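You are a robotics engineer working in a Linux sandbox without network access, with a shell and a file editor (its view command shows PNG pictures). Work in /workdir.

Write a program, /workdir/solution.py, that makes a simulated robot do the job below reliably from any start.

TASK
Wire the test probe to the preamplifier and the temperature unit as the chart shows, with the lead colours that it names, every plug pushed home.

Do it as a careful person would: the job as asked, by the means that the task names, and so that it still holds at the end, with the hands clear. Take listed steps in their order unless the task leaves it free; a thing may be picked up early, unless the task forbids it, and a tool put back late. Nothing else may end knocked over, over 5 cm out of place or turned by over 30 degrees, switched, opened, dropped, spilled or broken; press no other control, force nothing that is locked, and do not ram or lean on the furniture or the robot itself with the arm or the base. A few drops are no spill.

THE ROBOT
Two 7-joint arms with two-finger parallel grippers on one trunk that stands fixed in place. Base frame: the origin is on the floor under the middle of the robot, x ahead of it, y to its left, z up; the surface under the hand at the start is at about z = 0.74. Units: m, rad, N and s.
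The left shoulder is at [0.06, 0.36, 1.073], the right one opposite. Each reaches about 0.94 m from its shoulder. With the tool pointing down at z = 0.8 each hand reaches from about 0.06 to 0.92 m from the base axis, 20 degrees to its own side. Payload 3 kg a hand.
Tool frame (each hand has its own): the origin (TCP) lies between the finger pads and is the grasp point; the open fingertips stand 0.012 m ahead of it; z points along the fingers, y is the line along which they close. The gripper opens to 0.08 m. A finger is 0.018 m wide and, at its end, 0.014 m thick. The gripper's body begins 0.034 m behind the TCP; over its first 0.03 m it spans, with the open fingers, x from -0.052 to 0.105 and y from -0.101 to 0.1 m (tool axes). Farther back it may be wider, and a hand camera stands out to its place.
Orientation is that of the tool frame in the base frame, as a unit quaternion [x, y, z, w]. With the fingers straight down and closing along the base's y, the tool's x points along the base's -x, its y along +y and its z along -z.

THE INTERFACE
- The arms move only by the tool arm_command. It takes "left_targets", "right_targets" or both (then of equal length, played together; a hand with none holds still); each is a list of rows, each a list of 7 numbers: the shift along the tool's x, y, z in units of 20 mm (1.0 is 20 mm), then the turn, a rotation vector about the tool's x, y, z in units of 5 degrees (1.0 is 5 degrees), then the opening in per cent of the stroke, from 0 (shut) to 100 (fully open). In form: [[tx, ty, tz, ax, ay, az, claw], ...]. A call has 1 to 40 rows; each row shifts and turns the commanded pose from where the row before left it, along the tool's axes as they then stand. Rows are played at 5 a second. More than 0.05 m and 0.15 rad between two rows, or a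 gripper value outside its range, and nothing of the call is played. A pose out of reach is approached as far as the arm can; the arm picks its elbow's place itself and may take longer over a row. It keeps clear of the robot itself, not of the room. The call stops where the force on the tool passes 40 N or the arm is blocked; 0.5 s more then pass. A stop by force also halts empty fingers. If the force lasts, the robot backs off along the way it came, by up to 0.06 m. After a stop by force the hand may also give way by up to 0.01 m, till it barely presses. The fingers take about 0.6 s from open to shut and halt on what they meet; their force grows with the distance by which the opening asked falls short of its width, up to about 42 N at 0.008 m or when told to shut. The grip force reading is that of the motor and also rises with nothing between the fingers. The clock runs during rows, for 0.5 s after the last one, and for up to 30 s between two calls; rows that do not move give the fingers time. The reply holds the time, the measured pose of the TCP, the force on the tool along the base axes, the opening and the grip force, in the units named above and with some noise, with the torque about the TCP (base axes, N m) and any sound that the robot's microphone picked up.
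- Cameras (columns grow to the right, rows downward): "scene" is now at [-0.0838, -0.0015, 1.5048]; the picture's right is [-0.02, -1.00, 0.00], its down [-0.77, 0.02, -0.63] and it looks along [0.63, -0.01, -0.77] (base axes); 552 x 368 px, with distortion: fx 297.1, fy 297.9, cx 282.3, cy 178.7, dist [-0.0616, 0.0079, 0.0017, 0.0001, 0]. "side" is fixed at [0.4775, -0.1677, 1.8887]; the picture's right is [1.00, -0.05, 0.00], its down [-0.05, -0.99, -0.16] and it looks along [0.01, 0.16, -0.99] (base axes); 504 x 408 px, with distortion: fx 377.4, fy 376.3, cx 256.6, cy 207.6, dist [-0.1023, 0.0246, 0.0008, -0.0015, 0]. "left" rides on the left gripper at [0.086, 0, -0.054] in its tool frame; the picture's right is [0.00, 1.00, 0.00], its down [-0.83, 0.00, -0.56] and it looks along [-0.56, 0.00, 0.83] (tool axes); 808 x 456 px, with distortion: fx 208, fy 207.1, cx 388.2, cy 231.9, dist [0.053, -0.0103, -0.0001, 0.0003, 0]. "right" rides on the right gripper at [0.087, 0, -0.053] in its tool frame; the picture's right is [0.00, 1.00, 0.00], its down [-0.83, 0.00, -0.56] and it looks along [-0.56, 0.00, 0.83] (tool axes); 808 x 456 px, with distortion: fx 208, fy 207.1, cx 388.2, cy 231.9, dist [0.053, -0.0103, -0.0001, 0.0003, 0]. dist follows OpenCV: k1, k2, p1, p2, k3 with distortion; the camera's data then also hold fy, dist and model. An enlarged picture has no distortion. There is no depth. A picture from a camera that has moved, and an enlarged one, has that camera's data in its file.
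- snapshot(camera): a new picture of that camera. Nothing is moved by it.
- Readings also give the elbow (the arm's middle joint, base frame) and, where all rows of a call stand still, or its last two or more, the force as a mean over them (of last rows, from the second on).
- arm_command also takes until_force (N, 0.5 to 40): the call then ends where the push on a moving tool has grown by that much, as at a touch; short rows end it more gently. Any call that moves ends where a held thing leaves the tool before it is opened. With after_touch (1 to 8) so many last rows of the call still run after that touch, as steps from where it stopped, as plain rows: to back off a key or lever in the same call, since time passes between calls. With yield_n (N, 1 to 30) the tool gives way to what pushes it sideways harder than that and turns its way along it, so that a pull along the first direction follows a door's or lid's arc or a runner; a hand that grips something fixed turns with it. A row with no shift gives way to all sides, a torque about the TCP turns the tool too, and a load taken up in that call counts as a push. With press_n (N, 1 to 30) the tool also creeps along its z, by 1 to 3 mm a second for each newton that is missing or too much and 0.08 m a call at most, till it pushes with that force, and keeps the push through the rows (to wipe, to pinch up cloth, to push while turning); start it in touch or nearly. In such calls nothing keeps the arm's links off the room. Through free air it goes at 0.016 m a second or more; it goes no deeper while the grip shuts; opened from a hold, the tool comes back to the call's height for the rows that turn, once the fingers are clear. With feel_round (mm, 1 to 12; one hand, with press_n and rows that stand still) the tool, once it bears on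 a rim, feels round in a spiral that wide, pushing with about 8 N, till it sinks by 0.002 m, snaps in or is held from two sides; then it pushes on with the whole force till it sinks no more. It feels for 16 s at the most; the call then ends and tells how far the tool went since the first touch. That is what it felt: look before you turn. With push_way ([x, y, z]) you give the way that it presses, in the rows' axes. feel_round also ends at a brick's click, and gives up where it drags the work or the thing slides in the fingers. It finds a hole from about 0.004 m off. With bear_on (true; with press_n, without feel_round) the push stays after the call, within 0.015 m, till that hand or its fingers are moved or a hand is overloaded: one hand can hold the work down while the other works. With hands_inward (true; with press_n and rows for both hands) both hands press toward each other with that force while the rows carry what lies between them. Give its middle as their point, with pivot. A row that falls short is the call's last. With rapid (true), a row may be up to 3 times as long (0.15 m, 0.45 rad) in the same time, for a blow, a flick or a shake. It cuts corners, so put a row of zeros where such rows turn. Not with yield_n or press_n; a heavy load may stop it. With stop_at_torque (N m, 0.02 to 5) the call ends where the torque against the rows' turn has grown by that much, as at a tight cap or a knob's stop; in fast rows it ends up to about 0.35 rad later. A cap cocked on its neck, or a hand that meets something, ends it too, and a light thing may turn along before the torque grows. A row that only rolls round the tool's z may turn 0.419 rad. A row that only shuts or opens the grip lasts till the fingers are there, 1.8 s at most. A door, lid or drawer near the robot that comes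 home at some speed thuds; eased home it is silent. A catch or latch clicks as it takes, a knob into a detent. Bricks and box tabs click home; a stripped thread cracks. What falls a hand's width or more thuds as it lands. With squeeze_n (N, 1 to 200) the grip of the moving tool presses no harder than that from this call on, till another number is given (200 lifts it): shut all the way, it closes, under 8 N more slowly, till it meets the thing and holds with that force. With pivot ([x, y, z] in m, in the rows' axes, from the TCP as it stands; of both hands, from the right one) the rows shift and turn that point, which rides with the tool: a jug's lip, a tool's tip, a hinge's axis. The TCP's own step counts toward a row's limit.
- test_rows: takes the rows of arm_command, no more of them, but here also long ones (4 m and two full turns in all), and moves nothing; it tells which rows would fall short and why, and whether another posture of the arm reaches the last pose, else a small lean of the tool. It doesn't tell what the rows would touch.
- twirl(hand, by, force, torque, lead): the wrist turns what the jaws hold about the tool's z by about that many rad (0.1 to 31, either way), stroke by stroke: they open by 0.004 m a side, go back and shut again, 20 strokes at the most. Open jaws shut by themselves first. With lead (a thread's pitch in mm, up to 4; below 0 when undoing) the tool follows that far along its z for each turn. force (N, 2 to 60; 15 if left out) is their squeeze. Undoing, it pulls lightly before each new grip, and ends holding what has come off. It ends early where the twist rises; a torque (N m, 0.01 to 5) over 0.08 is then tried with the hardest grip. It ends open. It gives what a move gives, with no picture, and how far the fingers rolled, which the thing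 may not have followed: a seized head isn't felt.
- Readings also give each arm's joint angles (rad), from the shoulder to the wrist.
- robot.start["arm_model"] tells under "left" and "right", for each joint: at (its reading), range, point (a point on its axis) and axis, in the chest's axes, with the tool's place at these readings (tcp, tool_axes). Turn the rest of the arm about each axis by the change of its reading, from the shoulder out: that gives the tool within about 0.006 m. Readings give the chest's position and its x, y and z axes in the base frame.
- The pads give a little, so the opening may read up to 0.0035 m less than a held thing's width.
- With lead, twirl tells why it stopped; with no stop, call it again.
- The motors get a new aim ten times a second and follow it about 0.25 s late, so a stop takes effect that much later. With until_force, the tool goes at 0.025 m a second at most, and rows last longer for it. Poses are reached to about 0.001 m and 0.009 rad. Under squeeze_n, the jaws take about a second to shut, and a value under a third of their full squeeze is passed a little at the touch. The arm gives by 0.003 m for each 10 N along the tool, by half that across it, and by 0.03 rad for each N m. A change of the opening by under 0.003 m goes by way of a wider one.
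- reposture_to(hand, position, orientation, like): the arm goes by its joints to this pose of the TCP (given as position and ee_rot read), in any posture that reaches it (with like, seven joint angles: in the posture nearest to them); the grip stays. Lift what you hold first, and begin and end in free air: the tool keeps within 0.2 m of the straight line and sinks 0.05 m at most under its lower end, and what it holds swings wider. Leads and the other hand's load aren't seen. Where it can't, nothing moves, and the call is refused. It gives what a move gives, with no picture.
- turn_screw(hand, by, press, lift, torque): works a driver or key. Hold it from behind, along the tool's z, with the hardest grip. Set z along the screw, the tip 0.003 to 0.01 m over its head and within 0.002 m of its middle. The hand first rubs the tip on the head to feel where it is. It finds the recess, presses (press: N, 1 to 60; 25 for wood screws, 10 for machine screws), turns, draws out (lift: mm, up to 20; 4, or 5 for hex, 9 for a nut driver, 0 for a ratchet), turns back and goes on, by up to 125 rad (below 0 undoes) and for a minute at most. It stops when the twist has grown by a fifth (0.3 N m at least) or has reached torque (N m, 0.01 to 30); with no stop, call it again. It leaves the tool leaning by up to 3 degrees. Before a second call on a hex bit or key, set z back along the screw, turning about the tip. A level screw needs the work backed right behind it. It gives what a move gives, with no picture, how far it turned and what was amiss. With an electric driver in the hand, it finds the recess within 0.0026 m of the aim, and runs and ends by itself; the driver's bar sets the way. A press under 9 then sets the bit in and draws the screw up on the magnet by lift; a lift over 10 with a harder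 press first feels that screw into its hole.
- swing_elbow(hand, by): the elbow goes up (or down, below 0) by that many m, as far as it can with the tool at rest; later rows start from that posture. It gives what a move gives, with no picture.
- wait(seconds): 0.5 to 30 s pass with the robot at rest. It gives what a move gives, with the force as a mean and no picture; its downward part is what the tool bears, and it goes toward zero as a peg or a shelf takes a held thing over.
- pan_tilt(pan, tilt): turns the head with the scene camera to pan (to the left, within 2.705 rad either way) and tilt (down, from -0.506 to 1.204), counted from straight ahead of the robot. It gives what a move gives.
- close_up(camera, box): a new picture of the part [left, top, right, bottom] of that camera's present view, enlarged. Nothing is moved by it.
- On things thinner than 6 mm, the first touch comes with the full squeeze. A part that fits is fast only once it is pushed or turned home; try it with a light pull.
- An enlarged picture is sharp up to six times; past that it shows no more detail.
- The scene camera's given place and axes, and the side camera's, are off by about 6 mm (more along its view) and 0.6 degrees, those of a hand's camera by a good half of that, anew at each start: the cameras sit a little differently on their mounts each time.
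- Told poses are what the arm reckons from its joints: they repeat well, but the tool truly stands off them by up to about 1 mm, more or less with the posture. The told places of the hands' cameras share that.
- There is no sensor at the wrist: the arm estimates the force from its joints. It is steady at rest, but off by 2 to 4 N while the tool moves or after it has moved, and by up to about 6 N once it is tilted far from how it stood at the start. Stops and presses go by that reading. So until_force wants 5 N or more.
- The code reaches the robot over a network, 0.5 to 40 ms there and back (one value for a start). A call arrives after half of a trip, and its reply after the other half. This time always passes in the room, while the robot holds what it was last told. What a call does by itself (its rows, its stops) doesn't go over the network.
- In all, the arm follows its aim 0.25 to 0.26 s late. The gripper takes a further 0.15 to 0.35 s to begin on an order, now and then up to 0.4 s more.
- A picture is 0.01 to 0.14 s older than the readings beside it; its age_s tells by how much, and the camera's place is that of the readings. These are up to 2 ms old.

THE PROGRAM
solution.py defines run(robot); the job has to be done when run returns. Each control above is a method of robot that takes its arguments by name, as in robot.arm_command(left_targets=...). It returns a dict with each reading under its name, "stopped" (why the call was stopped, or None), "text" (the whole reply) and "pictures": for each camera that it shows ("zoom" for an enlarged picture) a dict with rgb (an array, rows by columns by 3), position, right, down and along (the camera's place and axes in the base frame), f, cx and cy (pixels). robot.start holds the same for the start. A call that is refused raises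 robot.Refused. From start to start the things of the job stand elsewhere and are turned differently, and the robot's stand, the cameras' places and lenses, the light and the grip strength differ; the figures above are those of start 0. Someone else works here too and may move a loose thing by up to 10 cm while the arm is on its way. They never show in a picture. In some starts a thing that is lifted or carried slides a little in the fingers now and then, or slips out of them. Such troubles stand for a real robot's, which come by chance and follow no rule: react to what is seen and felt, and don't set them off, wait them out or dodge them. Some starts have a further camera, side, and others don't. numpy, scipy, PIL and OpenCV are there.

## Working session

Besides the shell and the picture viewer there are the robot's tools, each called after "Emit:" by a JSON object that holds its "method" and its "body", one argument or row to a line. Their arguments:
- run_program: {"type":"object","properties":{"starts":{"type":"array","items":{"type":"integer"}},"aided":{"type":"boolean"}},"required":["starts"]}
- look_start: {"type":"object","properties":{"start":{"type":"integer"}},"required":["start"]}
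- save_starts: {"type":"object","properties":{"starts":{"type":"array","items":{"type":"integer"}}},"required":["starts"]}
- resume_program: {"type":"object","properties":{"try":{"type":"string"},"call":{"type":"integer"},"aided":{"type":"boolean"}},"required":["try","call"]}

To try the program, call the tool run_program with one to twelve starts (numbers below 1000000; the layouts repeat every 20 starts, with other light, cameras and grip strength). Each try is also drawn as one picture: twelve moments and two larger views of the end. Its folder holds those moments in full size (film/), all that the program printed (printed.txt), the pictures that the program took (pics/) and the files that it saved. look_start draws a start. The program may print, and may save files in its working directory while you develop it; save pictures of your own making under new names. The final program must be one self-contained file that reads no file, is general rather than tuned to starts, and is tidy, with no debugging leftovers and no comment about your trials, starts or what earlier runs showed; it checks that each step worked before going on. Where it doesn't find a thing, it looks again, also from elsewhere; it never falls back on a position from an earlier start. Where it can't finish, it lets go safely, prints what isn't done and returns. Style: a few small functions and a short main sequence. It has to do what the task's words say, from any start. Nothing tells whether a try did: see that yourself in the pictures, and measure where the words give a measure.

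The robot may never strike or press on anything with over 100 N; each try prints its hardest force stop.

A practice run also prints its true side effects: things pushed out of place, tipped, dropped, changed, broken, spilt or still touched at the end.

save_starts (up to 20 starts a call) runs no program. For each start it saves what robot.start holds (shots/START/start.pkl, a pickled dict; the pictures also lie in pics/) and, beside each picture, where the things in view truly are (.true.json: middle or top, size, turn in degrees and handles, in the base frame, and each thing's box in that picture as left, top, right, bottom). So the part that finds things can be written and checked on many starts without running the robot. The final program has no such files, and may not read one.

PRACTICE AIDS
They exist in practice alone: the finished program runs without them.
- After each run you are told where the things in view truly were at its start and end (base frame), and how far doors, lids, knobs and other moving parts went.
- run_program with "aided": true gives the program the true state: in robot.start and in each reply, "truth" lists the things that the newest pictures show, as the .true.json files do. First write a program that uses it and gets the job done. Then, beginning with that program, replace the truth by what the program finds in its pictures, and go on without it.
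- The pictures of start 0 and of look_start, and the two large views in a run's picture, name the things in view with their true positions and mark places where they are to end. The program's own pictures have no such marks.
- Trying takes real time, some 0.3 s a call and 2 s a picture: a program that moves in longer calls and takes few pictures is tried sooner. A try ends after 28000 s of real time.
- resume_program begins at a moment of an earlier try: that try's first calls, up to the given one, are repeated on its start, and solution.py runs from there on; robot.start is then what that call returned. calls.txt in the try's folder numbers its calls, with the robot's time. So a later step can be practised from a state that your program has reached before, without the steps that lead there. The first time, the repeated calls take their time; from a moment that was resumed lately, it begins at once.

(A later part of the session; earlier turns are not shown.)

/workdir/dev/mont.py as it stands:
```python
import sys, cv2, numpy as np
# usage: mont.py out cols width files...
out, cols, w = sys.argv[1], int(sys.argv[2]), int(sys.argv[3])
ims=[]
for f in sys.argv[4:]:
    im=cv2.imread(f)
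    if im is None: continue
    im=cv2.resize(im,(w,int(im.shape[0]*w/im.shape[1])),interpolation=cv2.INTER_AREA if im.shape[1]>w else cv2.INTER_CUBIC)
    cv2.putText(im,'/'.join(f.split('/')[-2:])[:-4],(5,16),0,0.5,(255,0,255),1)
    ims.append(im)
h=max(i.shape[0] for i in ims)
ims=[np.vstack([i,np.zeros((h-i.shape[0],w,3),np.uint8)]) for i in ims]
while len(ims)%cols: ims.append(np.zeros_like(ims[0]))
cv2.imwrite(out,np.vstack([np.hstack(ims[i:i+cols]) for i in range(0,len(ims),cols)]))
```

```bash
cd /workdir && cat src/f_do.py dev/tail.py dev/build.py dev/rp.py
```

```text
# ---------------------------------------------------------------- handling

def around(pose, reach):
    return place(pose, lattice([-reach, reach], [-reach, reach], [0]))


def measure(hand, grasp):
    """Look at the plug from two heights, and correct its pose."""
    plug = grasp.plug
    hand.opening = 0.05
    hand.travel(raised(grasp.pose))
    upper = hand.look(around(plug.pose, 0.045))
    near = [one for one in loose_plugs(upper, plug.colour, spot(plug.pose), 0.1)
            if norm(spot(one[1]) - spot(plug.pose)) < 0.015 and one[1][:3, 0] @ plug.pose[:3, 0] > 0.9]
    if not near:
        raise Snag("the plug is no longer there")
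    plug.pose, plug.view = max(near, key=lambda one: one[0])[1], upper
    hand.go(raised(grasp.pose, TABLE + 0.06), until_force=15)
    lower = hand.look(around(plug.pose, 0.03))
    plug.pose, score = fit_plug([upper, lower], plug.colour, plug.pose, [0.003, 0.001, 0.003, 2, 3])
    #D log('MEASURE', pp(plug.pose), score, 'clutter', grasp.clutter(upper), truth_of(plug.colour, plug.pose))
    if score < 0.2:
        raise Snag("the plug is no longer there")


def holding(hand):
    return abs(hand.width - 0.0146) < 0.0012


def pick(bench, hand, grasp):
    """Take a plug by its barrel and lift it. Gives its pose in the hand."""
    bench.setbacks.append(spot(grasp.plug.pose))
    measure(hand, grasp)
    pose = raised(grasp.pose, max(grasp.plug.pose[2, 3], PLUG_Z) + GRIP[2, 3])
    if bench.room(pose) < 0.002:
        raise Snag("there is no room for the hand")
    hand.opening = grasp.opening
    hand.go(raised(pose, pose[2, 3] + 0.02), step=0.01, until_force=15)
    hand.settle(raised(pose, pose[2, 3] + 0.02))
    hand.go(frame(z=-0.02) @ hand.goal, step=0.005, until_force=12)
    hand.set_fingers(0)
    if not holding(hand):
        raise Snag("the fingers did not close on the barrel alone")
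    hand.go(raised(hand.goal), step=0.025)
    bench.setbacks.pop()
    return inv(GRIP @ frame(pitch=grasp.tilt))


def release(hand):
    """Open the fingers a little and draw them off along their own line, then up."""
    hand.set_fingers(0.026)
    clear = hand.goal @ frame(z=0.025)
    hand.go(clear, raised(clear, max(HIGH, clear[2, 3])), step=0.02)


def lay_down(hand, pose):
    hand.travel(raised(pose))
    hand.go(raised(pose, pose[2, 3] + 0.015), step=0.02)
    hand.play(between(hand.goal, raised(pose, pose[2, 3] + 0.001), 0.005, 1), until_force=8)
    release(hand)


def sight_in(hand, socket, held):
    """With the pin before the socket, measure the box and how the plug really lies in the fingers."""
    view = hand.look(place(socket.pose, lattice([0], [-0.085, 0.085], [-0.03, 0.04])))
    plug, score = fit_plug([view], socket.colour, hand.pose @ held, [0, 0, 0.002, 0, 3])
    pose = align(view, socket.box.pose, socket.box.tiles(), 3)
    #D log('SIGHT', pp(inv(hand.pose @ held) @ plug), score, 'box', pose is not None and pp(inv(socket.box.pose) @ pose), 'true in hand', truth_of(socket.colour, hand.pose @ held))
    #D keep(f"sight{DEV['calls']}_{socket.colour}", view, hand.pose @ held)
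    return held


def push_home(hand, socket, home):
    """Push the plug in by small steps, giving way sideways, until it snaps. Tells whether it did."""
    axis = socket.pose[:3, 0]
    hand.go(backed(home, socket, 0.016), step=0.005)
    hand.settle(backed(home, socket, 0.016))
    hand.play([backed(hand.goal, socket, -0.002)] * 3)
    rest, snapped = hand.force, False
    for _ in range(30):
        load = hand.force - rest
        push, short = -load @ axis, (spot(home) - spot(hand.pose)) @ axis
        snapped |= "snap" in hand.heard
        #D log('push', round(short * 1000, 1), round(push, 1), np.round(socket.pose[:3, :3].T @ load, 1)[1:], hand.heard)
        if push > (10 if snapped or short > 0.006 else 19) or short < -0.008 or not holding(hand):
            break
        aside = load + push * axis
        step = axis * (0.002 if push < 6 else 0.001) + 0.0001 * aside * (norm(aside) > 2)
        if hand.play([frame(*step) @ hand.goal] * 3):
            break
    hand.go(backed(hand.goal, socket, max(push, 0) * 0.0003))
    return snapped


def seated(view, socket):
    """Whether a view of the face shows the right plug home in the socket."""
    home = socket.pose @ frame(-HOME)
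    plug, score = fit_plug([view], socket.colour, home, [0.004, 0.0005, 0, 1, 0])
    #D log('SEATED', socket.colour, pp(inv(home) @ plug), score, truth_of(socket.colour, home))
    return score > 0.12 and (inv(home) @ plug)[0, 3] > -0.003


def plug_in(bench, hand, socket, held):
    check_box(hand, socket.box, socket.offset)
    for _ in range(3):
        home = stance(bench, socket, held)
        ready = backed(home, socket, 0.022)
        #D log('STANCE', pp(home), bench.room(home, ready))
        hand.go(*([raised(ready)] if hand.goal[2, 3] > BOX_TOP else []), ready, step=0.02)
        held = sight_in(hand, socket, held)
        if push_home(hand, socket, stance(bench, socket, held)):
            socket.wired = True
            release(hand)
            socket.wired = seated(check_box(hand, socket.box, socket.offset), socket)
            return
        hand.go(ready, step=0.005)
    hand.go(raised(ready), step=0.02)
    raise Snag("the plug did not go in")


def let_go(bench, hand):
    """After a snag: put down what the hand holds, and get it clear."""
    if hand.opening == 0 and holding(hand) and hand.goal[2, 3] > TABLE + 0.03:
        front = min(box.pose[0, 3] for box in bench.boxes)
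        hand.go(raised(hand.goal), step=0.02)
        lay_down(hand, frame(front - 0.1, hand.goal[1, 3], PLUG_Z) @ GRIP @ frame(pitch=np.degrees(np.arcsin(hand.goal[2, 0]))))
    elif hand.goal[2, 3] < HIGH:
        release(hand)


def next_move(bench):
    """Wire one more plug, or lay one down where it can be taken better."""
    plugs = survey(bench)
    hand, grasp, socket = choose(bench, plugs)
    try:
        target = None if socket else free_place(bench, grasp.plug, plugs)
        held = pick(bench, hand, grasp)
        if socket:
            plug_in(bench, hand, socket, held)
        else:
            lay_down(hand, target @ inv(held))
    except Snag as snag:
        #D log('SNAG', snag)
        let_go(bench, hand)


def inspect(bench):
    """Look at every box once more, and mark the sockets whose plug is not home."""
    for hand in bench.hands:
        park(hand)
    for box in bench.boxes:
        hand = nearer_hand(bench.hands, box.pose)
        hand.opening = 0.08
        view = check_box(hand, box)
        for socket in bench.sockets:
            if socket.box is box:
                socket.wired = seated(view, socket)
        park(hand)


def prepare(robot):
    hands = [Hand(robot, "left"), Hand(robot, "right")]
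    for hand in hands:
        hand.travel(frame(0.38, hand.pose[1, 3], 1.12))
    for hand in hands:
        calibrate(hand)
        park(hand)
    boxes = find_boxes(hands)
    return Bench(hands, boxes, read_chart(hands, boxes))


def run(robot):
    bench = prepare(robot)
    for _ in range(20):
        try:
            next_move(bench)
        except Snag as snag:
            #D log('SNAG2', snag)
            break
        if all(socket.wired for socket in bench.sockets):
            inspect(bench)
            if all(socket.wired for socket in bench.sockets):
                break
    print("wired", sum(socket.wired for socket in bench.sockets), "moves", _ + 1)

# ======================== development only
import pickle as _pickle, traceback as _tb, time as _time
np.set_printoptions(precision=4, suppress=True, linewidth=200)
DEV = dict(log=None, n=0, truth={}, calls=0, dir='.')
def log(*a):
    a = [round(float(x), 4) if isinstance(x, (float, np.floating)) else x for x in a]
    print(f"[{DEV['calls']}]", *a, file=DEV['log'], flush=True)
def pp(pose):
    y, p, r = Rotation.from_matrix(pose[:3, :3]).as_euler('ZYX', degrees=True)
    return f"({pose[0,3]:.4f} {pose[1,3]:.4f} {pose[2,3]:.4f} y{y:.1f} p{-p:.1f} r{r:.1f})"
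def log_reply(hand, r):
    extra = ' '.join(f'{k}={r[k]}' for k in r if k not in DEV['keys'] and k != 'truth' and 'allow a turn' not in k)
    log(f"   t={r['time']:.1f} {hand.side[0]} {pp(hand.pose)} err={np.round((spot(hand.pose)-spot(hand.goal))*1000,1)} F={np.round(hand.force,1)} w={hand.width} q={np.round(r[hand.side+'_joint angles'],1).tolist()} {r['stopped'] or ''} {extra}")
def save_image(name, im):
    im = np.clip(im, 0, 255).astype(np.uint8)
    DEV['n'] += 1
    cv2.imwrite(f"{DEV['dir']}/d{DEV['calls']:03d}_{name}.jpg", im[..., ::-1] if im.ndim == 3 else im)
def true_pose(t):
    return frame(*t['centre'], t['yaw'] + 90, 0)
class Recorder:
    def __init__(s, robot):
        s._r = robot; s.start = robot.start; s.Refused = robot.Refused
        s._f = open('rec.pkl', 'wb'); s._put('start', {}, robot.start)
    def _put(s, name, kw, r):
        r = dict(r); r['pictures'] = {c: dict(p, rgb=cv2.imencode('.png', p['rgb'])[1]) for c, p in r.get('pictures', {}).items()}
        _pickle.dump((name, kw, r), s._f); s._f.flush()
    def __getattr__(s, name):
        def call(**kw):
            DEV['calls'] += 1
            r = getattr(s._r, name)(**kw); s._put(name, kw, r)
            if 'truth' in r: DEV['truth'] = r['truth']
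            return r
        return call
_run = run
def run(robot):
    DEV['keys'] = set(robot.start); DEV['calls'] = 0
    if type(robot).__name__ != 'Replay':
        DEV['log'] = open('log.txt', 'w'); robot = Recorder(robot)
    t0 = _time.process_time()
    try: _run(robot)
    except Exception:
        log(_tb.format_exc()); print(_tb.format_exc()[-600:])
    log('cpu', _time.process_time() - t0)
def truth_of(colour, pose):
    ts = [t for t in DEV['truth'] if t['name'] == colour + ' plug']
    if not ts: return 'no truth'
    t = min(ts, key=lambda t: norm(np.array(t['centre']) - spot(pose)))
    e = inv(pose) @ frame(*t['centre'], t['yaw'] + 90, 90 - t.get('tilt', 0))
    return f"T{np.round(spot(e) * 1000, 1)} y{heading(e):.0f} tilt{t.get('tilt')}"
def keep(name, view, extra=None):
    _pickle.dump((cv2.imencode('.png', view.rgb.clip(0, 255).astype(np.uint8))[1], view.pose, view.lens, (DEV['truth'], extra)), open(f"{DEV['dir']}/{name}.view", 'wb'))
import sys, re, glob
# build.py [final] [files...]
args = sys.argv[1:]
final = 'final' in args
files = [a for a in args if a.endswith('.py')] or sorted(glob.glob('src/*.py'))
src = ''.join(open(f).read() for f in files)
if final:
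    src = ''.join(l for l in src.splitlines(True) if not l.lstrip().startswith('#D')).rstrip() + '\n'
else:
    src = re.sub(r'^(\s*)#D ', r'\1', src, flags=re.M) + open('dev/tail.py').read()
open('solution.py', 'w').write(src)
print(len(src.splitlines()), 'lines')
import sys, pickle, os, glob, json, cv2, numpy as np
sys.path.insert(0, '/workdir')
def records(path):
    f = open(path + '/rec.pkl', 'rb')
    while True:
        try: yield pickle.load(f)
        except EOFError: return
def dec(r):
    return dict(r, pictures={c: dict(p, rgb=cv2.imdecode(p['rgb'], 1)) for c, p in r['pictures'].items()})
class End(BaseException): pass
class Replay:
    replay = True
    class Refused(Exception): pass
    def __init__(s, path, S, until=10**9):
        s.rec = list(records(path)); s.start = dec(s.rec[0][2]); s.i = 0; s.S = S; s.until = until
    def __getattr__(s, name):
        def call(**kw):
            s.i += 1
            if s.i >= min(len(s.rec), s.until + 1) or s.rec[s.i][0] != name: raise End(f'at {s.i}: {name} vs {s.rec[s.i][0] if s.i < len(s.rec) else None}')
            s.S.DEV['calls'] = s.i
            r = dec(s.rec[s.i][2])
            if 'truth' in r: s.S.DEV['truth'] = r['truth']
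            return r
        return call
def replay(path, until=10**9, out=None):
    import solution as S
    os.makedirs('/workdir/v/rp', exist_ok=True)
    S.DEV.update(log=out or sys.stdout, dir='/workdir/v/rp')
    try: S.run(Replay(path, S, until))
    except End as e: print('END', e, file=S.DEV['log'])
if __name__ == '__main__':
    for f in glob.glob('/workdir/v/rp/*'): os.remove(f)
    replay(sys.argv[1], int(sys.argv[2]) if len(sys.argv) > 2 else 10**9)
```

```bash
cd /workdir && grep -E "CHOOSE|SURVEY|MEASURE|SIGHT|STANCE|SEATED|SNAG|REDISCOVER|REPOSTURE" runs/012_start0/log.txt | cut -c1-330; ls runs/012_start0 runs/012_start0/film
```

```text
[50] SURVEY g(0.5106 -0.2972 0.7480 y-23.4 ) b(0.5231 0.1701 0.7480 y18.3 ) r(0.5374 0.0780 0.7480 y-10.8 ) g(0.5614 -0.1755 0.7480 y-22.7 ) y(0.4961 -0.0081 0.7480 y-10.2 ) y(0.4835 -0.1403 0.7480 y-8.7 ) b(0.4828 0.2958 0.7480 y18.4 ) r(0.5132 -0.0510 0.7480 y-11.1 )
[53] CHOOSE 0.3136 right yellow (0.4961 -0.0081 0.7480 y-10.2 p-0.0 r0.0) skew 0 clutter 0.0 (0.6388 -0.1182 0.7854 y5.4 p-0.0 r0.0)
[58] MEASURE (0.4953 -0.0102 0.7490 y-10.1 p-2.3 r0.0) 0.4642 clutter 0.0 T[ 1.7  0.5 -0.9] y0 tilt90
[66] STANCE (0.6145 -0.1210 0.7919 y5.4 p23.0 r0.0) 0.0065
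[68] SIGHT (-0.0000 0.0000 -0.0005 y0.0 p1.8 r-0.0) 0.3855 box (-0.0020 -0.0005 -0.0008 y1.0 p-0.0 r0.0) true in hand T[ 1.9 -0.2 -0.4] y1 tilt92
[88] SEATED yellow (-0.0015 -0.0001 0.0000 y0.5 p-0.0 r0.0) 0.4695 T[-0.1 -0.3  0.3] y1 tilt91
[94] SURVEY g(0.5092 -0.2976 0.7480 y-23.1 ) b(0.5234 0.1702 0.7480 y18.2 ) r(0.5378 0.0781 0.7480 y-10.3 ) g(0.5595 -0.1761 0.7480 y-22.4 ) y(0.4886 -0.1429 0.7480 y-7.5 ) b(0.4829 0.2960 0.7480 y18.7 ) r(0.5141 -0.0511 0.7480 y-11.5 )
[97] CHOOSE 0.3241 right red (0.5378 0.0781 0.7480 y-10.3 p-0.0 r0.0) skew 0 clutter 0.0 (0.6438 -0.1690 0.7837 y5.4 p-0.0 r0.0)
[102] MEASURE (0.5414 0.0749 0.7460 y-10.8 p0.2 r0.0) 0.435 clutter 0.0 T[-2.5  0.7  2. ] y-0 tilt90
[110] STANCE (0.6200 -0.1716 0.7916 y5.6 p23.0 r-0.0) 0.0065
[112] SIGHT (-0.0000 0.0000 -0.0028 y-0.0 p5.4 r-0.0) 0.3857 box False true in hand T[-1.9  0.5 -1.8] y1 tilt94
[133] SEATED red (-0.0040 -0.0000 0.0000 y0.9 p-0.0 r0.0) 0.4552 T[-0.2 -0.4 -1.3] y1 tilt95
[139] SURVEY g(0.5107 -0.2976 0.7480 y-22.8 ) b(0.5236 0.1703 0.7480 y18.2 ) g(0.5649 -0.1773 0.7480 y-18.2 ) y(0.5126 -0.1526 0.7480 y-0.8 ) b(0.4832 0.2961 0.7480 y18.5 ) r(0.5097 -0.0728 0.7480 y-15.0 )
[142] CHOOSE 0.3266 left blue (0.5236 0.1703 0.7480 y18.2 p-0.0 r0.0) skew 0 clutter 0.0 (0.6281 0.1464 0.7853 y8.3 p-0.0 r0.0)
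[147] MEASURE (0.5242 0.1691 0.7483 y17.9 p-3.0 r-0.0) 0.4202 clutter 0.0 T[ 0.5 -1.3 -0.2] y-1 tilt90
[155] STANCE (0.6033 0.1440 0.7920 y8.4 p23.0 r0.0) 0.0065
[157] SIGHT (0.0000 -0.0000 0.0005 y-0.0 p-1.6 r0.0) 0.2684 box (-0.0000 -0.0004 -0.0000 y-0.0 p-0.0 r0.0) true in hand T[ 0.7 -0.9  0.8] y-1 tilt90
[178] SEATED blue (-0.0001 -0.0000 0.0000 y0.2 p-0.0 r0.0) 0.3658 T[ 0.6 -2.3  0.9] y-0 tilt89
[184] SURVEY g(0.5107 -0.2975 0.7480 y-22.5 ) g(0.5648 -0.1772 0.7480 y-18.0 ) y(0.5128 -0.1524 0.7480 y-0.4 ) b(0.4840 0.2986 0.7480 y37.0 ) r(0.5086 -0.0711 0.7480 y-14.7 )
[187] CHOOSE 0.3314 right green (0.5107 -0.2975 0.7480 y-22.5 p-0.0 r0.0) skew 0 clutter 0.0 (0.6287 -0.0198 0.7843 y5.5 p-0.0 r0.0)
[192] MEASURE (0.5099 -0.2966 0.7484 y-22.7 p-3.7 r0.0) 0.3287 clutter 0.0 T[ 1.6 -0.9 -0.3] y-0 tilt90
[200] STANCE (0.6064 -0.0211 0.7919 y5.2 p23.0 r0.0) 0.0065
[202] SIGHT (0.0000 -0.0000 0.0008 y-0.0 p-1.7 r0.0) 0.2412 box (-0.0025 0.0001 0.0008 y-2.1 p-0.0 r0.0) true in hand T[2.9 0.3 0.9] y0 tilt90
[221] SEATED green (-0.0002 -0.0004 0.0000 y0.3 p-0.0 r0.0) 0.3206 T[-0.3  0.5  0.4] y-0 tilt89
[227] SURVEY y(0.5150 -0.1516 0.7480 y0.1 ) b(0.4853 0.2984 0.7480 y37.1 ) r(0.5102 -0.0706 0.7480 y-14.7 ) g(0.5696 -0.1558 0.7480 y-5.1 )
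[230] CHOOSE 0.3589 left blue (0.4853 0.2984 0.7480 y37.1 p-0.0 r0.0) skew 0 clutter 0.0 (0.6349 -0.0699 0.7846 y5.4 p-0.0 r0.0)
[235] MEASURE (0.4866 0.2965 0.7485 y36.3 p-3.2 r-0.0) 0.4297 clutter 0.0 T[ 0.9 -1.3 -0.4] y-0 tilt90
[243] STANCE (0.6099 -0.0705 0.7920 y6.2 p23.0 r0.0) 0.0065
[245] SIGHT (-0.0000 0.0000 0.0004 y-0.0 p-0.6 r-0.0) 0.258 box False true in hand T[ 1.1 -0.7  0.2] y0 tilt90
[266] SEATED blue (-0.0009 -0.0004 0.0000 y1.0 p-0.0 r0.0) 0.2664 T[-1.4 -2.6  1. ] y0 tilt90
[272] SURVEY y(0.5164 -0.1503 0.7480 y0.5 ) r(0.5099 -0.0705 0.7480 y-14.7 ) g(0.5693 -0.1553 0.7480 y-4.6 )
[275] CHOOSE 1.4534 left yellow (0.5164 -0.1503 0.7480 y0.5 p-0.0 r0.0) skew 0 clutter 0.0556 (0.6196 0.1968 0.7841 y8.3 p-0.0 r0.0)
[280] MEASURE (0.5195 -0.1513 0.7469 y0.6 p1.0 r0.0) 0.4444 clutter 0.0648 T[-2.5 -0.7  1.2] y-1 tilt90
[288] STANCE (0.5962 0.1946 0.7910 y8.1 p23.0 r0.0) 0.0065
[290] SIGHT (0.0000 0.0000 0.0032 y-0.0 p-5.4 r0.0) 0.1986 box (0.0021 -0.0020 0.0010 y2.5 p-0.0 r0.0) true in hand T[ 3.4 -0.4  1.8] y2 tilt83
[300] STANCE (0.5962 0.1946 0.7910 y8.1 p23.0 r0.0) 0.0065
[302] SIGHT (-0.0002 0.0000 0.0011 y0.0 p-13.6 r-0.0) 0.324 box (0.0010 -0.0016 0.0008 y1.7 p-0.0 r0.0) true in hand T[ 4.  -0.5  1.9] y2 tilt84
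[313] STANCE (0.5962 0.1946 0.7910 y8.1 p23.0 r0.0) 0.0065
[315] SIGHT (0.0001 0.0000 0.0030 y0.0 p-5.1 r0.0) 0.2427 box (0.0000 -0.0016 0.0008 y0.0 p-0.0 r0.0) true in hand T[ 3.4 -0.6  2.1] y1 tilt85
[327] SNAG the plug did not go in
[340] SURVEY r(0.4821 0.1142 0.7480 y-69.2 ) y(0.5162 0.1763 0.7480 y63.8 ) g(0.4671 -0.0435 0.7480 y-99.2 ) r(0.6055 -0.0852 0.7480 y-22.5 ) r(0.6064 -0.1387 0.7480 y-20.1 )
[343] CHOOSE 0.6615 left yellow (0.5162 0.1763 0.7480 y63.8 p-0.0 r0.0) skew -15 clutter 0.0 (0.6210 0.1981 0.7842 y8.1 p-0.0 r0.0)
[348] MEASURE (0.5152 0.1734 0.7514 y58.7 p-14.6 r-0.0) 0.4408 clutter 0.0 T[ 1.7 -1.3 -1. ] y4 tilt79
[356] STANCE (0.5962 0.1929 0.7929 y8.4 p23.0 r0.0) 0.0065
[358] SIGHT (0.0000 -0.0000 0.0009 y-0.0 p-5.3 r-0.0) 0.3376 box (0.0010 0.0000 -0.0012 y1.7 p-0.0 r0.0) true in hand T[ 2.8 -1.6 -1.2] y2 tilt78
[367] STANCE (0.5962 0.1929 0.7929 y8.4 p23.0 r0.0) 0.0065
[369] SIGHT (0.0000 0.0000 0.0010 y-0.0 p-5.3 r-0.0) 0.3295 box (0.0017 -0.0000 -0.0009 y1.4 p-0.0 r0.0) true in hand T[ 2.4 -1.1 -1.4] y2 tilt78
[378] STANCE (0.5962 0.1929 0.7929 y8.4 p23.0 r0.0) 0.0065
[380] SIGHT (0.0000 0.0000 0.0009 y0.0 p-5.4 r0.0) 0.3349 box (0.0001 -0.0000 -0.0012 y0.0 p-0.0 r0.0) true in hand T[ 2.6 -1.1 -1.9] y2 tilt78
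[389] SNAG the plug did not go in
[402] SURVEY r(0.4536 0.1036 0.7480 y-104.7 ) y(0.5063 0.1912 0.7480 y62.8 ) g(0.4679 -0.0435 0.7480 y-122.5 ) r(0.6043 -0.0867 0.7480 y-20.7 ) r(0.6051 -0.1373 0.7480 y-18.9 )
[405] CHOOSE 1.0242 left yellow (0.5063 0.1912 0.7480 y62.8 p-0.0 r0.0) skew -30 clutter 0.0216 (0.6210 0.1966 0.7861 y8.4 p-0.0 r0.0)
[410] MEASURE (0.5055 0.1881 0.7516 y59.1 p-15.9 r-0.1) 0.462 clutter 0.0154 T[ 1.9 -0.8 -1.1] y3 tilt76
[418] STANCE (0.5968 0.1937 0.7917 y8.6 p23.0 r0.0) 0.0065
[420] SIGHT (0.0000 0.0000 0.0030 y0.0 p-3.8 r0.0) 0.3234 box (-0.0006 -0.0009 0.0001 y0.6 p-0.0 r0.0) true in hand T[ 3.4 -1.3  0.8] y3 tilt80
[428] STANCE (0.5968 0.1937 0.7917 y8.6 p23.0 r0.0) 0.0065
[430] SIGHT (0.0000 0.0000 0.0030 y0.0 p-3.9 r0.0) 0.3113 box (-0.0001 -0.0008 0.0004 y-0.1 p-0.0 r0.0) true in hand T[ 2.9 -1.3  1. ] y3 tilt80
[439] STANCE (0.5968 0.1937 0.7917 y8.6 p23.0 r0.0) 0.0065
[441] SIGHT (0.0000 -0.0000 0.0030 y0.0 p-4.1 r-0.0) 0.3163 box (-0.0018 -0.0009 0.0000 y-1.2 p-0.0 r0.0) true in hand T[ 3.2 -1.   0.6] y3 tilt80
[451] SNAG the plug did not go in
[464] SURVEY r(0.4535 0.0991 0.7480 y-101.3 ) y(0.5175 0.1983 0.7480 y56.4 ) g(0.4683 -0.0440 0.7480 y-122.9 ) r(0.6063 -0.0855 0.7480 y-20.1 ) r(0.6056 -0.1373 0.7480 y-18.6 )
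[467] CHOOSE 1.8269 left yellow (0.5175 0.1983 0.7480 y56.4 p-0.0 r0.0) skew -30 clutter 0.0617 (0.6215 0.1974 0.7849 y8.6 p-0.0 r0.0)
[472] MEASURE (0.5183 0.1960 0.7511 y53.0 p-15.0 r-0.0) 0.4627 clutter 0.0525 T[ 0.7 -0.6 -0.9] y3 tilt76
[480] STANCE (0.5963 0.1930 0.7915 y8.3 p23.0 r0.0) 0.0065
[482] SIGHT (-0.0000 0.0000 0.0094 y-0.0 p-0.1 r0.0) 0.2634 box (-0.0000 0.0000 0.0004 y-0.0 p-0.0 r0.0) true in hand T[-0.4 -0.9  4.9] y13 tilt71
[493] STANCE (0.5963 0.1930 0.7915 y8.3 p23.0 r0.0) 0.0065
[495] SIGHT (-0.0000 0.0000 0.0096 y-0.0 p-0.5 r-0.0) 0.2587 box (-0.0000 -0.0004 0.0004 y-0.0 p-0.0 r0.0) true in hand T[-0.2 -0.9  5.4] y13 tilt71
[505] STANCE (0.5963 0.1930 0.7915 y8.3 p23.0 r0.0) 0.0065
[507] SIGHT (-0.0000 0.0000 0.0095 y0.0 p-0.6 r-0.0) 0.2579 box (0.0038 0.0001 0.0005 y2.8 p-0.0 r0.0) true in hand T[-0.2 -0.3  5.1] y14 tilt71
[525] SNAG the plug did not go in
[538] SURVEY r(0.5048 0.1010 0.7480 y-68.4 ) g(0.4693 -0.0461 0.7480 y-125.9 ) r(0.6043 -0.0862 0.7480 y-17.8 ) r(0.6047 -0.1387 0.7480 y-18.8 ) y(0.3819 -0.1416 0.7480 y99.5 )
[541] CHOOSE 1.3357 left yellow (0.3819 -0.1416 0.7480 y99.5 p-0.0 r0.0) skew -30 clutter 0.0 (0.6210 0.1966 0.7847 y8.3 p-0.0 r0.0)
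[544] SNAG the plug is no longer there
[550] SURVEY r(0.5048 0.1013 0.7480 y-68.7 ) y(0.3707 -0.1682 0.7480 y-158.9 ) g(0.4693 -0.0456 0.7480 y-125.6 ) r(0.6044 -0.0863 0.7480 y-18.0 ) r(0.6043 -0.1380 0.7480 y-18.6 )
[553] CHOOSE 2.0075 left green (0.4693 -0.0456 0.7480 y-125.6 p-0.0 r0.0) skew 30 clutter 0.0 (0.6355 0.0977 0.7847 y8.3 p-0.0 r0.0)
[558] MEASURE (0.4694 -0.0474 0.7479 y-124.1 p-4.3 r-0.2) 0.2744 clutter 0.0 T[ 1.2 -0.8  0.2] y-2 tilt88
[566] STANCE (0.6101 0.0951 0.7921 y12.6 p22.6 r-10.8) 0.0016
[568] SIGHT (0.0000 0.0000 0.0008 y0.0 p-4.9 r-0.0) 0.2096 box False true in hand T[ 6.9 -1.3 -0.7] y0 tilt90
[584] SEATED green (-0.0005 0.0001 0.0000 y0.4 p-0.0 r0.0) 0.2769 T[-0.1 -1.  -0.4] y-0 tilt90
[590] SURVEY r(0.5042 0.0889 0.7480 y-60.1 ) y(0.3702 -0.1521 0.7480 y-162.4 ) r(0.6043 -0.0852 0.7480 y-21.8 ) r(0.6066 -0.1384 0.7480 y-23.0 )
[593] CHOOSE 2.2606 right red (0.5042 0.0889 0.7480 y-60.1 p-0.0 r0.0) skew 15 clutter 0.0833 (0.6600 -0.2683 0.7856 y-14.6 p-0.0 r0.0)
[598] MEASURE (0.5080 0.0827 0.7473 y-59.5 p-16.3 r0.6) 0.2835 clutter 0.0772 T[ 2.5 -0.5  1.4] y-7 tilt90
[601] SNAG the right arm did not arrive (stopped in row 5 (right hand): the force on the tool changed by as much as was asked; the commanded pose now lies on the row's line, as far along as the tool got)
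[605] SNAG2 the left arm found no way (it found no way there; nothing moved)
runs/012_start0:
calls.txt
film
film.png
log.txt
pics
printed.txt
rec.pkl
sight112_red.view
sight157_blue.view
sight202_green.view
sight245_blue.view
sight290_yellow.view
sight302_yellow.view
sight315_yellow.view
sight358_yellow.view
sight369_yellow.view
sight380_yellow.view
sight420_yellow.view
sight430_yellow.view
sight441_yellow.view
sight482_yellow.view
sight495_yellow.view
sight507_yellow.view
sight568_green.view
sight68_yellow.view
solution.py

runs/012_start0/film:
00_0s.png
01_30s.png
02_71s.png
03_92s.png
04_117s.png
05_163s.png
06_204s.png
07_282s.png
08_349s.png
09_431s.png
10_589s.png
11_630s.png
```

View /workdir/start0/pics/000_scene.png

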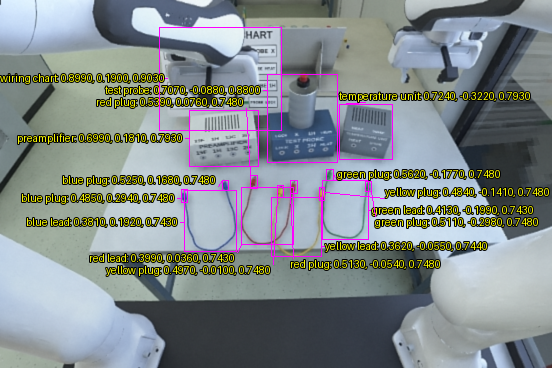

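```bash
cd /workdir && python3 dev/mont.py v/m.jpg 3 552 runs/012_start0/film/0[4-9]*.png runs/012_start0/film/1*.png && sed -n '/^\[275\]/,/^\[340\]/p' runs/012_start0/log.txt | cut -c1-220 | head -90
```

```text
[275] CHOOSE 1.4534 left yellow (0.5164 -0.1503 0.7480 y0.5 p-0.0 r0.0) skew 0 clutter 0.0556 (0.6196 0.1968 0.7841 y8.3 p-0.0 r0.0)
[277]    t=293.2 l (0.5064 -0.1496 0.8710 y0.6 p22.8 r-0.1) err=[ 0.   0.7 -1. ] F=[-0.4  1.   1.1] w=0.05 q=[1.3, 0.6, -0.4, 1.9, -0.2, 0.4, 1.1]  
[278] cand yellow (0.5186 -0.1518 0.7480 y0.1 p-0.0 r0.0) 0.508
[279]    t=296.7 l (0.5086 -0.1507 0.7987 y0.4 p23.0 r-0.2) err=[ 0.   1.2 -1.3] F=[-0.9 -0.1  0.8] w=0.05 q=[1.2, 0.8, -0.4, 1.9, -0.2, 0.3, 1.2]  
[280] MEASURE (0.5195 -0.1513 0.7469 y0.6 p1.0 r0.0) 0.4444 clutter 0.0648 T[-2.5 -0.7  1.2] y-1 tilt90
[281]    t=298.4 l (0.5091 -0.1508 0.7731 y0.4 p22.8 r-0.2) err=[-0.4  0.6 -1.7] F=[-1.6 -0.6  0.9] w=0.0231 q=[1.2, 0.8, -0.4, 1.8, -0.2, 0.3, 1.2]  
[282]    t=299.1 l (0.5101 -0.1515 0.7755 y0.7 p23.2 r0.1) err=[ 0.2  0.5 -1. ] F=[-1.2 -0.7  0.1] w=0.0231 q=[1.2, 0.8, -0.4, 1.8, -0.2, 0.3, 1.2]  
[283]    t=300.6 l (0.5096 -0.1514 0.7552 y0.7 p23.2 r0.1) err=[-0.3  0.6 -1.3] F=[-0.8 -0.9  2.3] w=0.0231 q=[1.2, 0.9, -0.4, 1.8, -0.2, 0.3, 1.2]  
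[284]    t=302.2 l (0.5096 -0.1513 0.7552 y0.7 p23.2 r0.1) err=[-0.3  0.7 -1.3] F=[-1.8  0.   0.8] w=0.015 q=[1.2, 0.9, -0.4, 1.8, -0.2, 0.3, 1.2]  left_mean force=[-1.23, -0.43, 1.1] right_mean force=[-0.58, 0.37, 0.26]
[285]    t=303.7 l (0.5097 -0.1507 0.8697 y0.8 p23.1 r0.2) err=[-0.2  1.3 -2.3] F=[-1.6  0.  -1.4] w=0.015 q=[1.3, 0.6, -0.4, 1.9, -0.2, 0.5, 1.1]  
[287]    t=306.0 l (0.5427 0.1853 0.8999 y7.9 p23.1 r0.1) err=[-2.7 -0.6 -2.2] F=[-1.2 -6.  -3.6] w=0.015 q=[1.1, 0.2, -0.8, 2.5, -0.5, 0.1, 1.0]  
[288] align 19 11 11 rms 0.2543 (0.6245 0.1734 0.7842 y8.1 p-0.0 r0.0)
[288] STANCE (0.5962 0.1946 0.7910 y8.1 p23.0 r0.0) 0.0065
[289]    t=308.3 l (0.5737 0.1925 0.7890 y8.2 p23.0 r0.2) err=[-0.7  1.  -2. ] F=[-0.9  0.4  0.6] w=0.015 q=[0.8, 0.6, -0.5, 2.4, -0.3, -0.1, 0.9]  
[290] align 19 3 3 rms 0.1672 (0.6268 0.1717 0.7851 y10.6 p-0.0 r0.0)
[290] SIGHT (0.0000 0.0000 0.0032 y-0.0 p-5.4 r0.0) 0.1986 box (0.0021 -0.0020 0.0010 y2.5 p-0.0 r0.0) true in hand T[ 3.4 -0.4  1.8] y2 tilt83
[291]    t=309.5 l (0.5796 0.1929 0.7888 y8.1 p22.9 r0.2) err=[-0.8  0.5 -2.2] F=[-1.4 -0.1 -0.1] w=0.015 q=[0.8, 0.6, -0.5, 2.4, -0.3, -0.1, 0.9]  
[292]    t=310.2 l (0.5797 0.1928 0.7912 y8.1 p22.9 r0.2) err=[-1.4  1.  -1.9] F=[-1.  -0.8 -0.7] w=0.015 q=[0.8, 0.6, -0.5, 2.4, -0.3, -0.1, 0.9]  
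[293]    t=311.3 l (0.5824 0.1935 0.7909 y8.2 p22.9 r-0.3) err=[-0.7  1.4 -2.2] F=[-1.5 -0.3 -0.3] w=0.015 q=[0.8, 0.6, -0.5, 2.4, -0.3, -0.1, 0.8]  left_mean force=[-1.65, -0.63, -0.57] right_mean force=[0.04, 0.91, -0.
[293] push 13.8 0.0 [0. 0.] 
[294]    t=312.4 l (0.5834 0.1931 0.7908 y8.2 p22.8 r-0.3) err=[-1.7  0.7 -2.3] F=[-4.1  0.5  0. ] w=0.015 q=[0.8, 0.6, -0.5, 2.4, -0.3, -0.1, 0.8]  left_mean force=[-4.14, 0.46, -0.19] right_mean force=[0.09, 0.81, -0.5
[294] push 12.9 2.5 [1.2 0.3] 
[295]    t=313.5 l (0.5836 0.1931 0.7907 y8.2 p22.8 r-0.3) err=[-3.5  0.4 -2.4] F=[-8.4  0.   1.8] w=0.015 q=[0.8, 0.6, -0.4, 2.4, -0.3, -0.1, 0.8]  left_mean force=[-8.41, 0.02, 1.84] right_mean force=[0.45, 0.74, -0.39
[295] push 12.7 6.8 [1.3 2.1] 
[296]    t=314.6 l (0.5837 0.1931 0.7907 y8.0 p22.8 r-0.1) err=[-4.4  0.2 -2.6] F=[-10.8  -1.8  -0.6] w=0.015 q=[0.8, 0.6, -0.5, 2.4, -0.3, -0.1, 0.8]  left_mean force=[-10.43, -1.44, -0.25] right_mean force=[0.63, 0.71,
[296] push 12.6 9.4 [-0.2 -0.3] 
[297]    t=315.7 l (0.5837 0.1931 0.7907 y8.0 p22.8 r-0.1) err=[-5.3  0.  -2.6] F=[-11.   -1.9  -0.9] w=0.015 q=[0.8, 0.6, -0.5, 2.4, -0.3, -0.1, 0.8]  left_mean force=[-10.87, -2.05, -0.6] right_mean force=[0.61, 0.91, 
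[297] push 12.6 9.6 [-0.2 -0.6] 
[298]    t=316.8 l (0.5838 0.1930 0.7907 y8.0 p22.8 r-0.1) err=[-6.2 -0.2 -2.6] F=[-14.6  -1.5   0.3] w=0.015 q=[0.8, 0.6, -0.4, 2.4, -0.3, -0.1, 0.8]  left_mean force=[-14.61, -1.49, 0.05] right_mean force=[0.58, 0.86, 
[298] push 12.5 13.1 [0.7 0.6] 
[299]    t=317.5 l (0.5839 0.1927 0.7913 y8.0 p23.0 r-0.2) err=[-2.2  0.  -2. ] F=[-5.3 -3.1 -1.4] w=0.015 q=[0.8, 0.6, -0.5, 2.4, -0.3, -0.1, 0.8]  
[300]    t=318.6 l (0.5740 0.1927 0.7888 y8.3 p23.1 r-0.3) err=[-0.4  1.2 -2.2] F=[ 0.3  0.2 -0.9] w=0.015 q=[0.8, 0.6, -0.5, 2.4, -0.3, -0.1, 0.9]  
[300] STANCE (0.5962 0.1946 0.7910 y8.1 p23.0 r0.0) 0.0065
[301]    t=319.4 l (0.5741 0.1925 0.7889 y8.3 p23.1 r-0.3) err=[-0.3  1.  -2.1] F=[ 0.5  0.6 -1.6] w=0.015 q=[0.8, 0.6, -0.5, 2.4, -0.3, -0.1, 0.9]  left_mean force=[0.24, 0.35, -1.13] right_mean force=[0.43, 1.18, -0.46
[302] align 19 3 3 rms 0.0001 (0.6256 0.1719 0.7850 y9.8 p-0.0 r0.0)
[302] SIGHT (-0.0002 0.0000 0.0011 y0.0 p-13.6 r-0.0) 0.324 box (0.0010 -0.0016 0.0008 y1.7 p-0.0 r0.0) true in hand T[ 4.  -0.5  1.9] y2 tilt84
[303]    t=320.6 l (0.5798 0.1935 0.7887 y8.3 p23.1 r-0.3) err=[-0.6  1.1 -2.3] F=[-2.1 -0.9  0. ] w=0.015 q=[0.8, 0.6, -0.5, 2.4, -0.3, -0.1, 0.8]  
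[304]    t=321.3 l (0.5805 0.1918 0.7915 y7.9 p22.7 r0.4) err=[-0.5  0.6 -1.7] F=[-2.6 -0.3 -2.1] w=0.015 q=[0.8, 0.6, -0.5, 2.4, -0.3, -0.1, 0.8]  
[305]    t=322.4 l (0.5823 0.1929 0.7915 y7.9 p22.7 r0.4) err=[-0.6  1.4 -1.7] F=[-1.3 -0.5 -1. ] w=0.015 q=[0.8, 0.6, -0.5, 2.4, -0.3, -0.1, 0.8]  left_mean force=[-1.55, -0.47, -1.37] right_mean force=[0.88, 1.36, -1.1
[305] push 14.0 0.0 [0. 0.] 
[306]    t=323.5 l (0.5837 0.1925 0.7913 y7.9 p22.7 r0.4) err=[-1.2  0.7 -1.9] F=[-3.3 -1.2 -0.6] w=0.015 q=[0.8, 0.6, -0.5, 2.4, -0.3, -0.1, 0.8]  left_mean force=[-3.4, -1.1, -0.65] right_mean force=[1.0, 1.48, -0.9]
[306] push 12.7 2.1 [-0.4  0.4] 
[307]    t=324.6 l (0.5845 0.1923 0.7919 y7.7 p22.7 r0.3) err=[-2.4  0.3 -1.3] F=[-4.7 -2.1 -0.4] w=0.015 q=[0.8, 0.6, -0.5, 2.4, -0.3, -0.1, 0.8]  left_mean force=[-4.66, -2.4, -0.23] right_mean force=[0.77, 1.53, -0.58
[307] push 11.9 3.6 [-1.1  0.6] 
[308]    t=325.7 l (0.5869 0.1912 0.7918 y7.6 p22.8 r0.2) err=[-2.  -1.1 -1.4] F=[-6.5 -3.   1.6] w=0.0146 q=[0.8, 0.6, -0.5, 2.4, -0.3, -0.1, 0.8]  left_mean force=[-6.34, -3.37, 1.69] right_mean force=[0.95, 1.39, -0.4
[308] push 9.7 5.5 [-1.7  2.6] 
[309]    t=326.8 l (0.5876 0.1915 0.7920 y7.7 p22.8 r0.3) err=[-3.3 -0.9 -1.5] F=[-9.8 -2.2  2. ] w=0.0146 q=[0.8, 0.6, -0.4, 2.4, -0.3, -0.1, 0.8]  left_mean force=[-9.76, -2.37, 1.96] right_mean force=[1.16, 1.54, -0.5
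[309] push 9.0 8.7 [-0.5  3. ] 
[310]    t=327.9 l (0.5879 0.1915 0.7922 y7.7 p22.6 r0.3) err=[-4.  -1.  -1.6] F=[-11.   -2.    0.6] w=0.0146 q=[0.8, 0.6, -0.4, 2.4, -0.3, -0.1, 0.8]  left_mean force=[-11.03, -2.05, 0.51] right_mean force=[1.18, 1.32, 
[310] push 8.7 9.8 [-0.1  1.6] 
[311]    t=329.0 l (0.5885 0.1919 0.7920 y7.5 p22.6 r0.4) err=[-4.4 -0.8 -1.8] F=[-11.7  -4.    0.7] w=0.0146 q=[0.8, 0.6, -0.4, 2.4, -0.3, -0.1, 0.8]  left_mean force=[-11.72, -4.14, 0.88] right_mean force=[1.35, 1.2, -
[311] push 8.0 10.8 [-2.   1.7] 
[312]    t=329.7 l (0.5884 0.1919 0.7919 y7.7 p22.7 r0.3) err=[-1.3 -0.3 -1.9] F=[-1.4 -2.8 -2.1] w=0.0146 q=[0.8, 0.6, -0.4, 2.4, -0.3, -0.1, 0.8]  
[313]    t=331.0 l (0.5735 0.1927 0.7887 y8.2 p23.0 r0.1) err=[-0.9  1.2 -2.3] F=[ 0.4 -0.5  0.7] w=0.0146 q=[0.8, 0.6, -0.5, 2.4, -0.3, -0.1, 0.9]  
[313] STANCE (0.5962 0.1946 0.7910 y8.1 p23.0 r0.0) 0.0065
[314]    t=331.8 l (0.5736 0.1927 0.7887 y8.2 p23.0 r0.1) err=[-0.8  1.2 -2.3] F=[ 0.4 -0.7  0.5] w=0.0146 q=[0.8, 0.6, -0.5, 2.4, -0.3, -0.1, 0.9]  left_mean force=[0.42, -0.61, 0.75] right_mean force=[1.29, 0.48, -0.52
[315] align 19 3 3 rms 0.0003 (0.6247 0.1718 0.7850 y8.1 p-0.0 r0.0)
[315] SIGHT (0.0001 0.0000 0.0030 y0.0 p-5.1 r0.0) 0.2427 box (0.0000 -0.0016 0.0008 y0.0 p-0.0 r0.0) true in hand T[ 3.4 -0.6  2.1] y1 tilt85
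[316]    t=332.9 l (0.5788 0.1935 0.7886 y8.2 p23.0 r0.1) err=[-1.6  1.1 -2.4] F=[-1.9 -1.5  0. ] w=0.0146 q=[0.8, 0.6, -0.5, 2.4, -0.3, -0.1, 0.8]  
[317]    t=333.6 l (0.5812 0.1922 0.7913 y8.2 p23.0 r0.1) err=[-0.7  1.  -2. ] F=[-1.3 -0.9 -0.6] w=0.0146 q=[0.8, 0.6, -0.5, 2.4, -0.3, -0.1, 0.8]  
[318]    t=334.8 l (0.5825 0.1924 0.7913 y8.2 p23.0 r0.1) err=[-1.4  0.9 -2. ] F=[-1.8  0.1 -0.1] w=0.0146 q=[0.8, 0.6, -0.5, 2.4, -0.3, -0.1, 0.8]  left_mean force=[-1.76, -0.29, -0.02] right_mean force=[1.6, 0.42, -0.7
[318] push 13.9 0.0 [0. 0.] 
[319]    t=335.9 l (0.5844 0.1926 0.7910 y8.2 p23.0 r0.1) err=[-1.5  0.8 -2.3] F=[-3.9 -2.3  0.7] w=0.0146 q=[0.8, 0.6, -0.5, 2.4, -0.3, -0.1, 0.8]  left_mean force=[-4.07, -2.23, 0.45] right_mean force=[1.41, 0.37, -0.9
[319] push 12.0 2.4 [-2.1  0.8] 
[320]    t=337.0 l (0.5856 0.1918 0.7914 y7.8 p23.0 r0.0) err=[-2.3 -0.1 -2. ] F=[-4.8 -2.6  1.8] w=0.0146 q=[0.8, 0.6, -0.5, 2.4, -0.3, -0.1, 0.8]  left_mean force=[-5.02, -2.96, 1.67] right_mean force=[1.44, 0.36, -0.8
[320] push 10.9 3.3 [-2.3  1.9] 
[321]    t=338.1 l (0.5869 0.1917 0.7913 y7.8 p22.9 r0.1) err=[-3.  -0.2 -2.3] F=[-7.  -2.7  1.9] w=0.0146 q=[0.8, 0.6, -0.5, 2.4, -0.3, -0.1, 0.8]  left_mean force=[-6.9, -2.83, 2.07] right_mean force=[1.25, 0.41, -0.73
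[321] push 9.6 5.5 [-2.  2.] 
[322]    t=339.2 l (0.5880 0.1920 0.7913 y7.9 p22.9 r0.0) err=[-3.9  0.  -2.5] F=[-10.3  -1.8   2.4] w=0.0146 q=[0.8, 0.6, -0.4, 2.4, -0.3, -0.1, 0.8]  left_mean force=[-10.2, -1.88, 2.2] right_mean force=[1.44, 0.2, -0.
[322] push 8.5 8.7 [-0.7  2.5] 
[323]    t=340.3 l (0.5886 0.1919 0.7915 y7.9 p22.9 r0.1) err=[-4.3 -0.2 -2.6] F=[-11.6  -1.9   1.8] w=0.0146 q=[0.8, 0.6, -0.4, 2.4, -0.3, -0.1, 0.8]  left_mean force=[-11.61, -2.03, 1.94] right_mean force=[1.19, 0.24, 
[323] push 7.9 10.0 [-0.6  1.9] 
[324]    t=341.4 l (0.5888 0.1919 0.7915 y7.9 p22.9 r0.1) err=[-5.1 -0.3 -2.6] F=[-12.6  -2.8   2.6] w=0.0146 q=[0.8, 0.6, -0.4, 2.4, -0.3, -0.1, 0.8]  left_mean force=[-12.76, -2.66, 2.43] right_mean force=[1.1, 0.32, -
[324] push 7.7 11.1 [-1.4  2.7] 
[325]    t=342.1 l (0.5888 0.1918 0.7914 y8.0 p23.0 r0.1) err=[-1.8  0.1 -2.7] F=[-4.5 -2.1  0.6] w=0.0146 q=[0.8, 0.6, -0.5, 2.4, -0.3, -0.1, 0.8]  
[326]    t=343.4 l (0.5735 0.1927 0.7890 y8.2 p23.0 r0.1) err=[-0.9  1.2 -2. ] F=[ 0.5 -0.5 -1.4] w=0.0146 q=[0.8, 0.6, -0.5, 2.4, -0.3, -0.1, 0.8]  
[327]    t=344.9 l (0.5723 0.1917 0.8691 y7.9 p22.9 r0.3) err=[-2.1  0.2 -2.9] F=[-1.3 -4.7 -2.4] w=0.015 q=[0.9, 0.3, -0.6, 2.5, -0.3, 0.1, 0.8]  
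[327] SNAG the plug did not go in
[328]    t=345.6 l (0.5723 0.1918 0.8692 y7.9 p23.0 r0.1) err=[-2.1  0.3 -2.8] F=[-2.5 -4.2 -1.9] w=0.015 q=[0.9, 0.3, -0.6, 2.5, -0.3, 0.1, 0.8]  left_mean force=[-2.02, -4.68, -2.12] right_mean force=[0.84, 0.6, -0.35]
[330]    t=346.5 l (0.5126 0.1914 0.8689 y0.0 p23.1 r-0.1) err=[-1.9 -0.1 -3.1] F=[-0.3 -1.7 -1.3] w=0.015 q=[1.1, 0.2, -0.8, 2.7, -0.4, -0.1, 0.8]  
[331]    t=348.2 l (0.5130 0.1928 0.7664 y0.1 p23.0 r-0.0) err=[-1.5  1.3 -3.4] F=[-0.8  0.8  1.9] w=0.0146 q=[0.9, 0.6, -0.6, 2.6, -0.4, -0.3, 0.9]  
[332]    t=349.3 l (0.5130 0.1926 0.7546 y0.2 p23.1 r-0.0) err=[-1.5  1.1 -1.2] F=[0.  0.5 5.9] w=0.0146 q=[0.9, 0.6, -0.6, 2.6, -0.4, -0.4, 0.9]  
[333]    t=351.2 l (0.5130 0.1927 0.7546 y0.1 p23.0 r-0.0) err=[-1.5  1.2 -1.2] F=[-0.7  0.2 -0.2] w=0.0258 q=[0.9, 0.6, -0.6, 2.6, -0.4, -0.4, 0.9]  left_mean force=[-0.84, 0.26, 0.1] right_mean force=[0.93, 1.69, 0.04]
[334]    t=353.1 l (0.5032 0.1934 0.8697 y0.1 p23.0 r-0.0) err=[-1.5  1.9 -2.3] F=[-2.2 -0.3 -1.3] w=0.0258 q=[1.3, 0.2, -0.9, 2.7, -0.4, -0.1, 0.7]  
[336]    t=354.8 l (0.4826 0.1378 0.9979 y-0.1 p-7.9 r-0.0) err=[-1.9  1.3 -2.1] F=[-1.   0.3 -1.5] w=0.0796 q=[1.2, -0.1, -0.8, 2.3, 0.0, 1.0, 0.5]  
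[337] cand red (0.6064 -0.1387 0.7480 y-20.1 p-0.0 r0.0) 0.2351
[337] cand red (0.4821 0.1142 0.7480 y-69.2 p-0.0 r0.0) 0.199
[337] cand yellow (0.6254 -0.0880 0.7480 y-16.8 p-0.0 r0.0) 0.2073
[337] cand yellow (0.5162 0.1763 0.7480 y63.8 p-0.0 r0.0) 0.2309
[337] cand green (0.6562 0.0197 0.7480 y-16.4 p-0.0 r0.0) 0.1534
```

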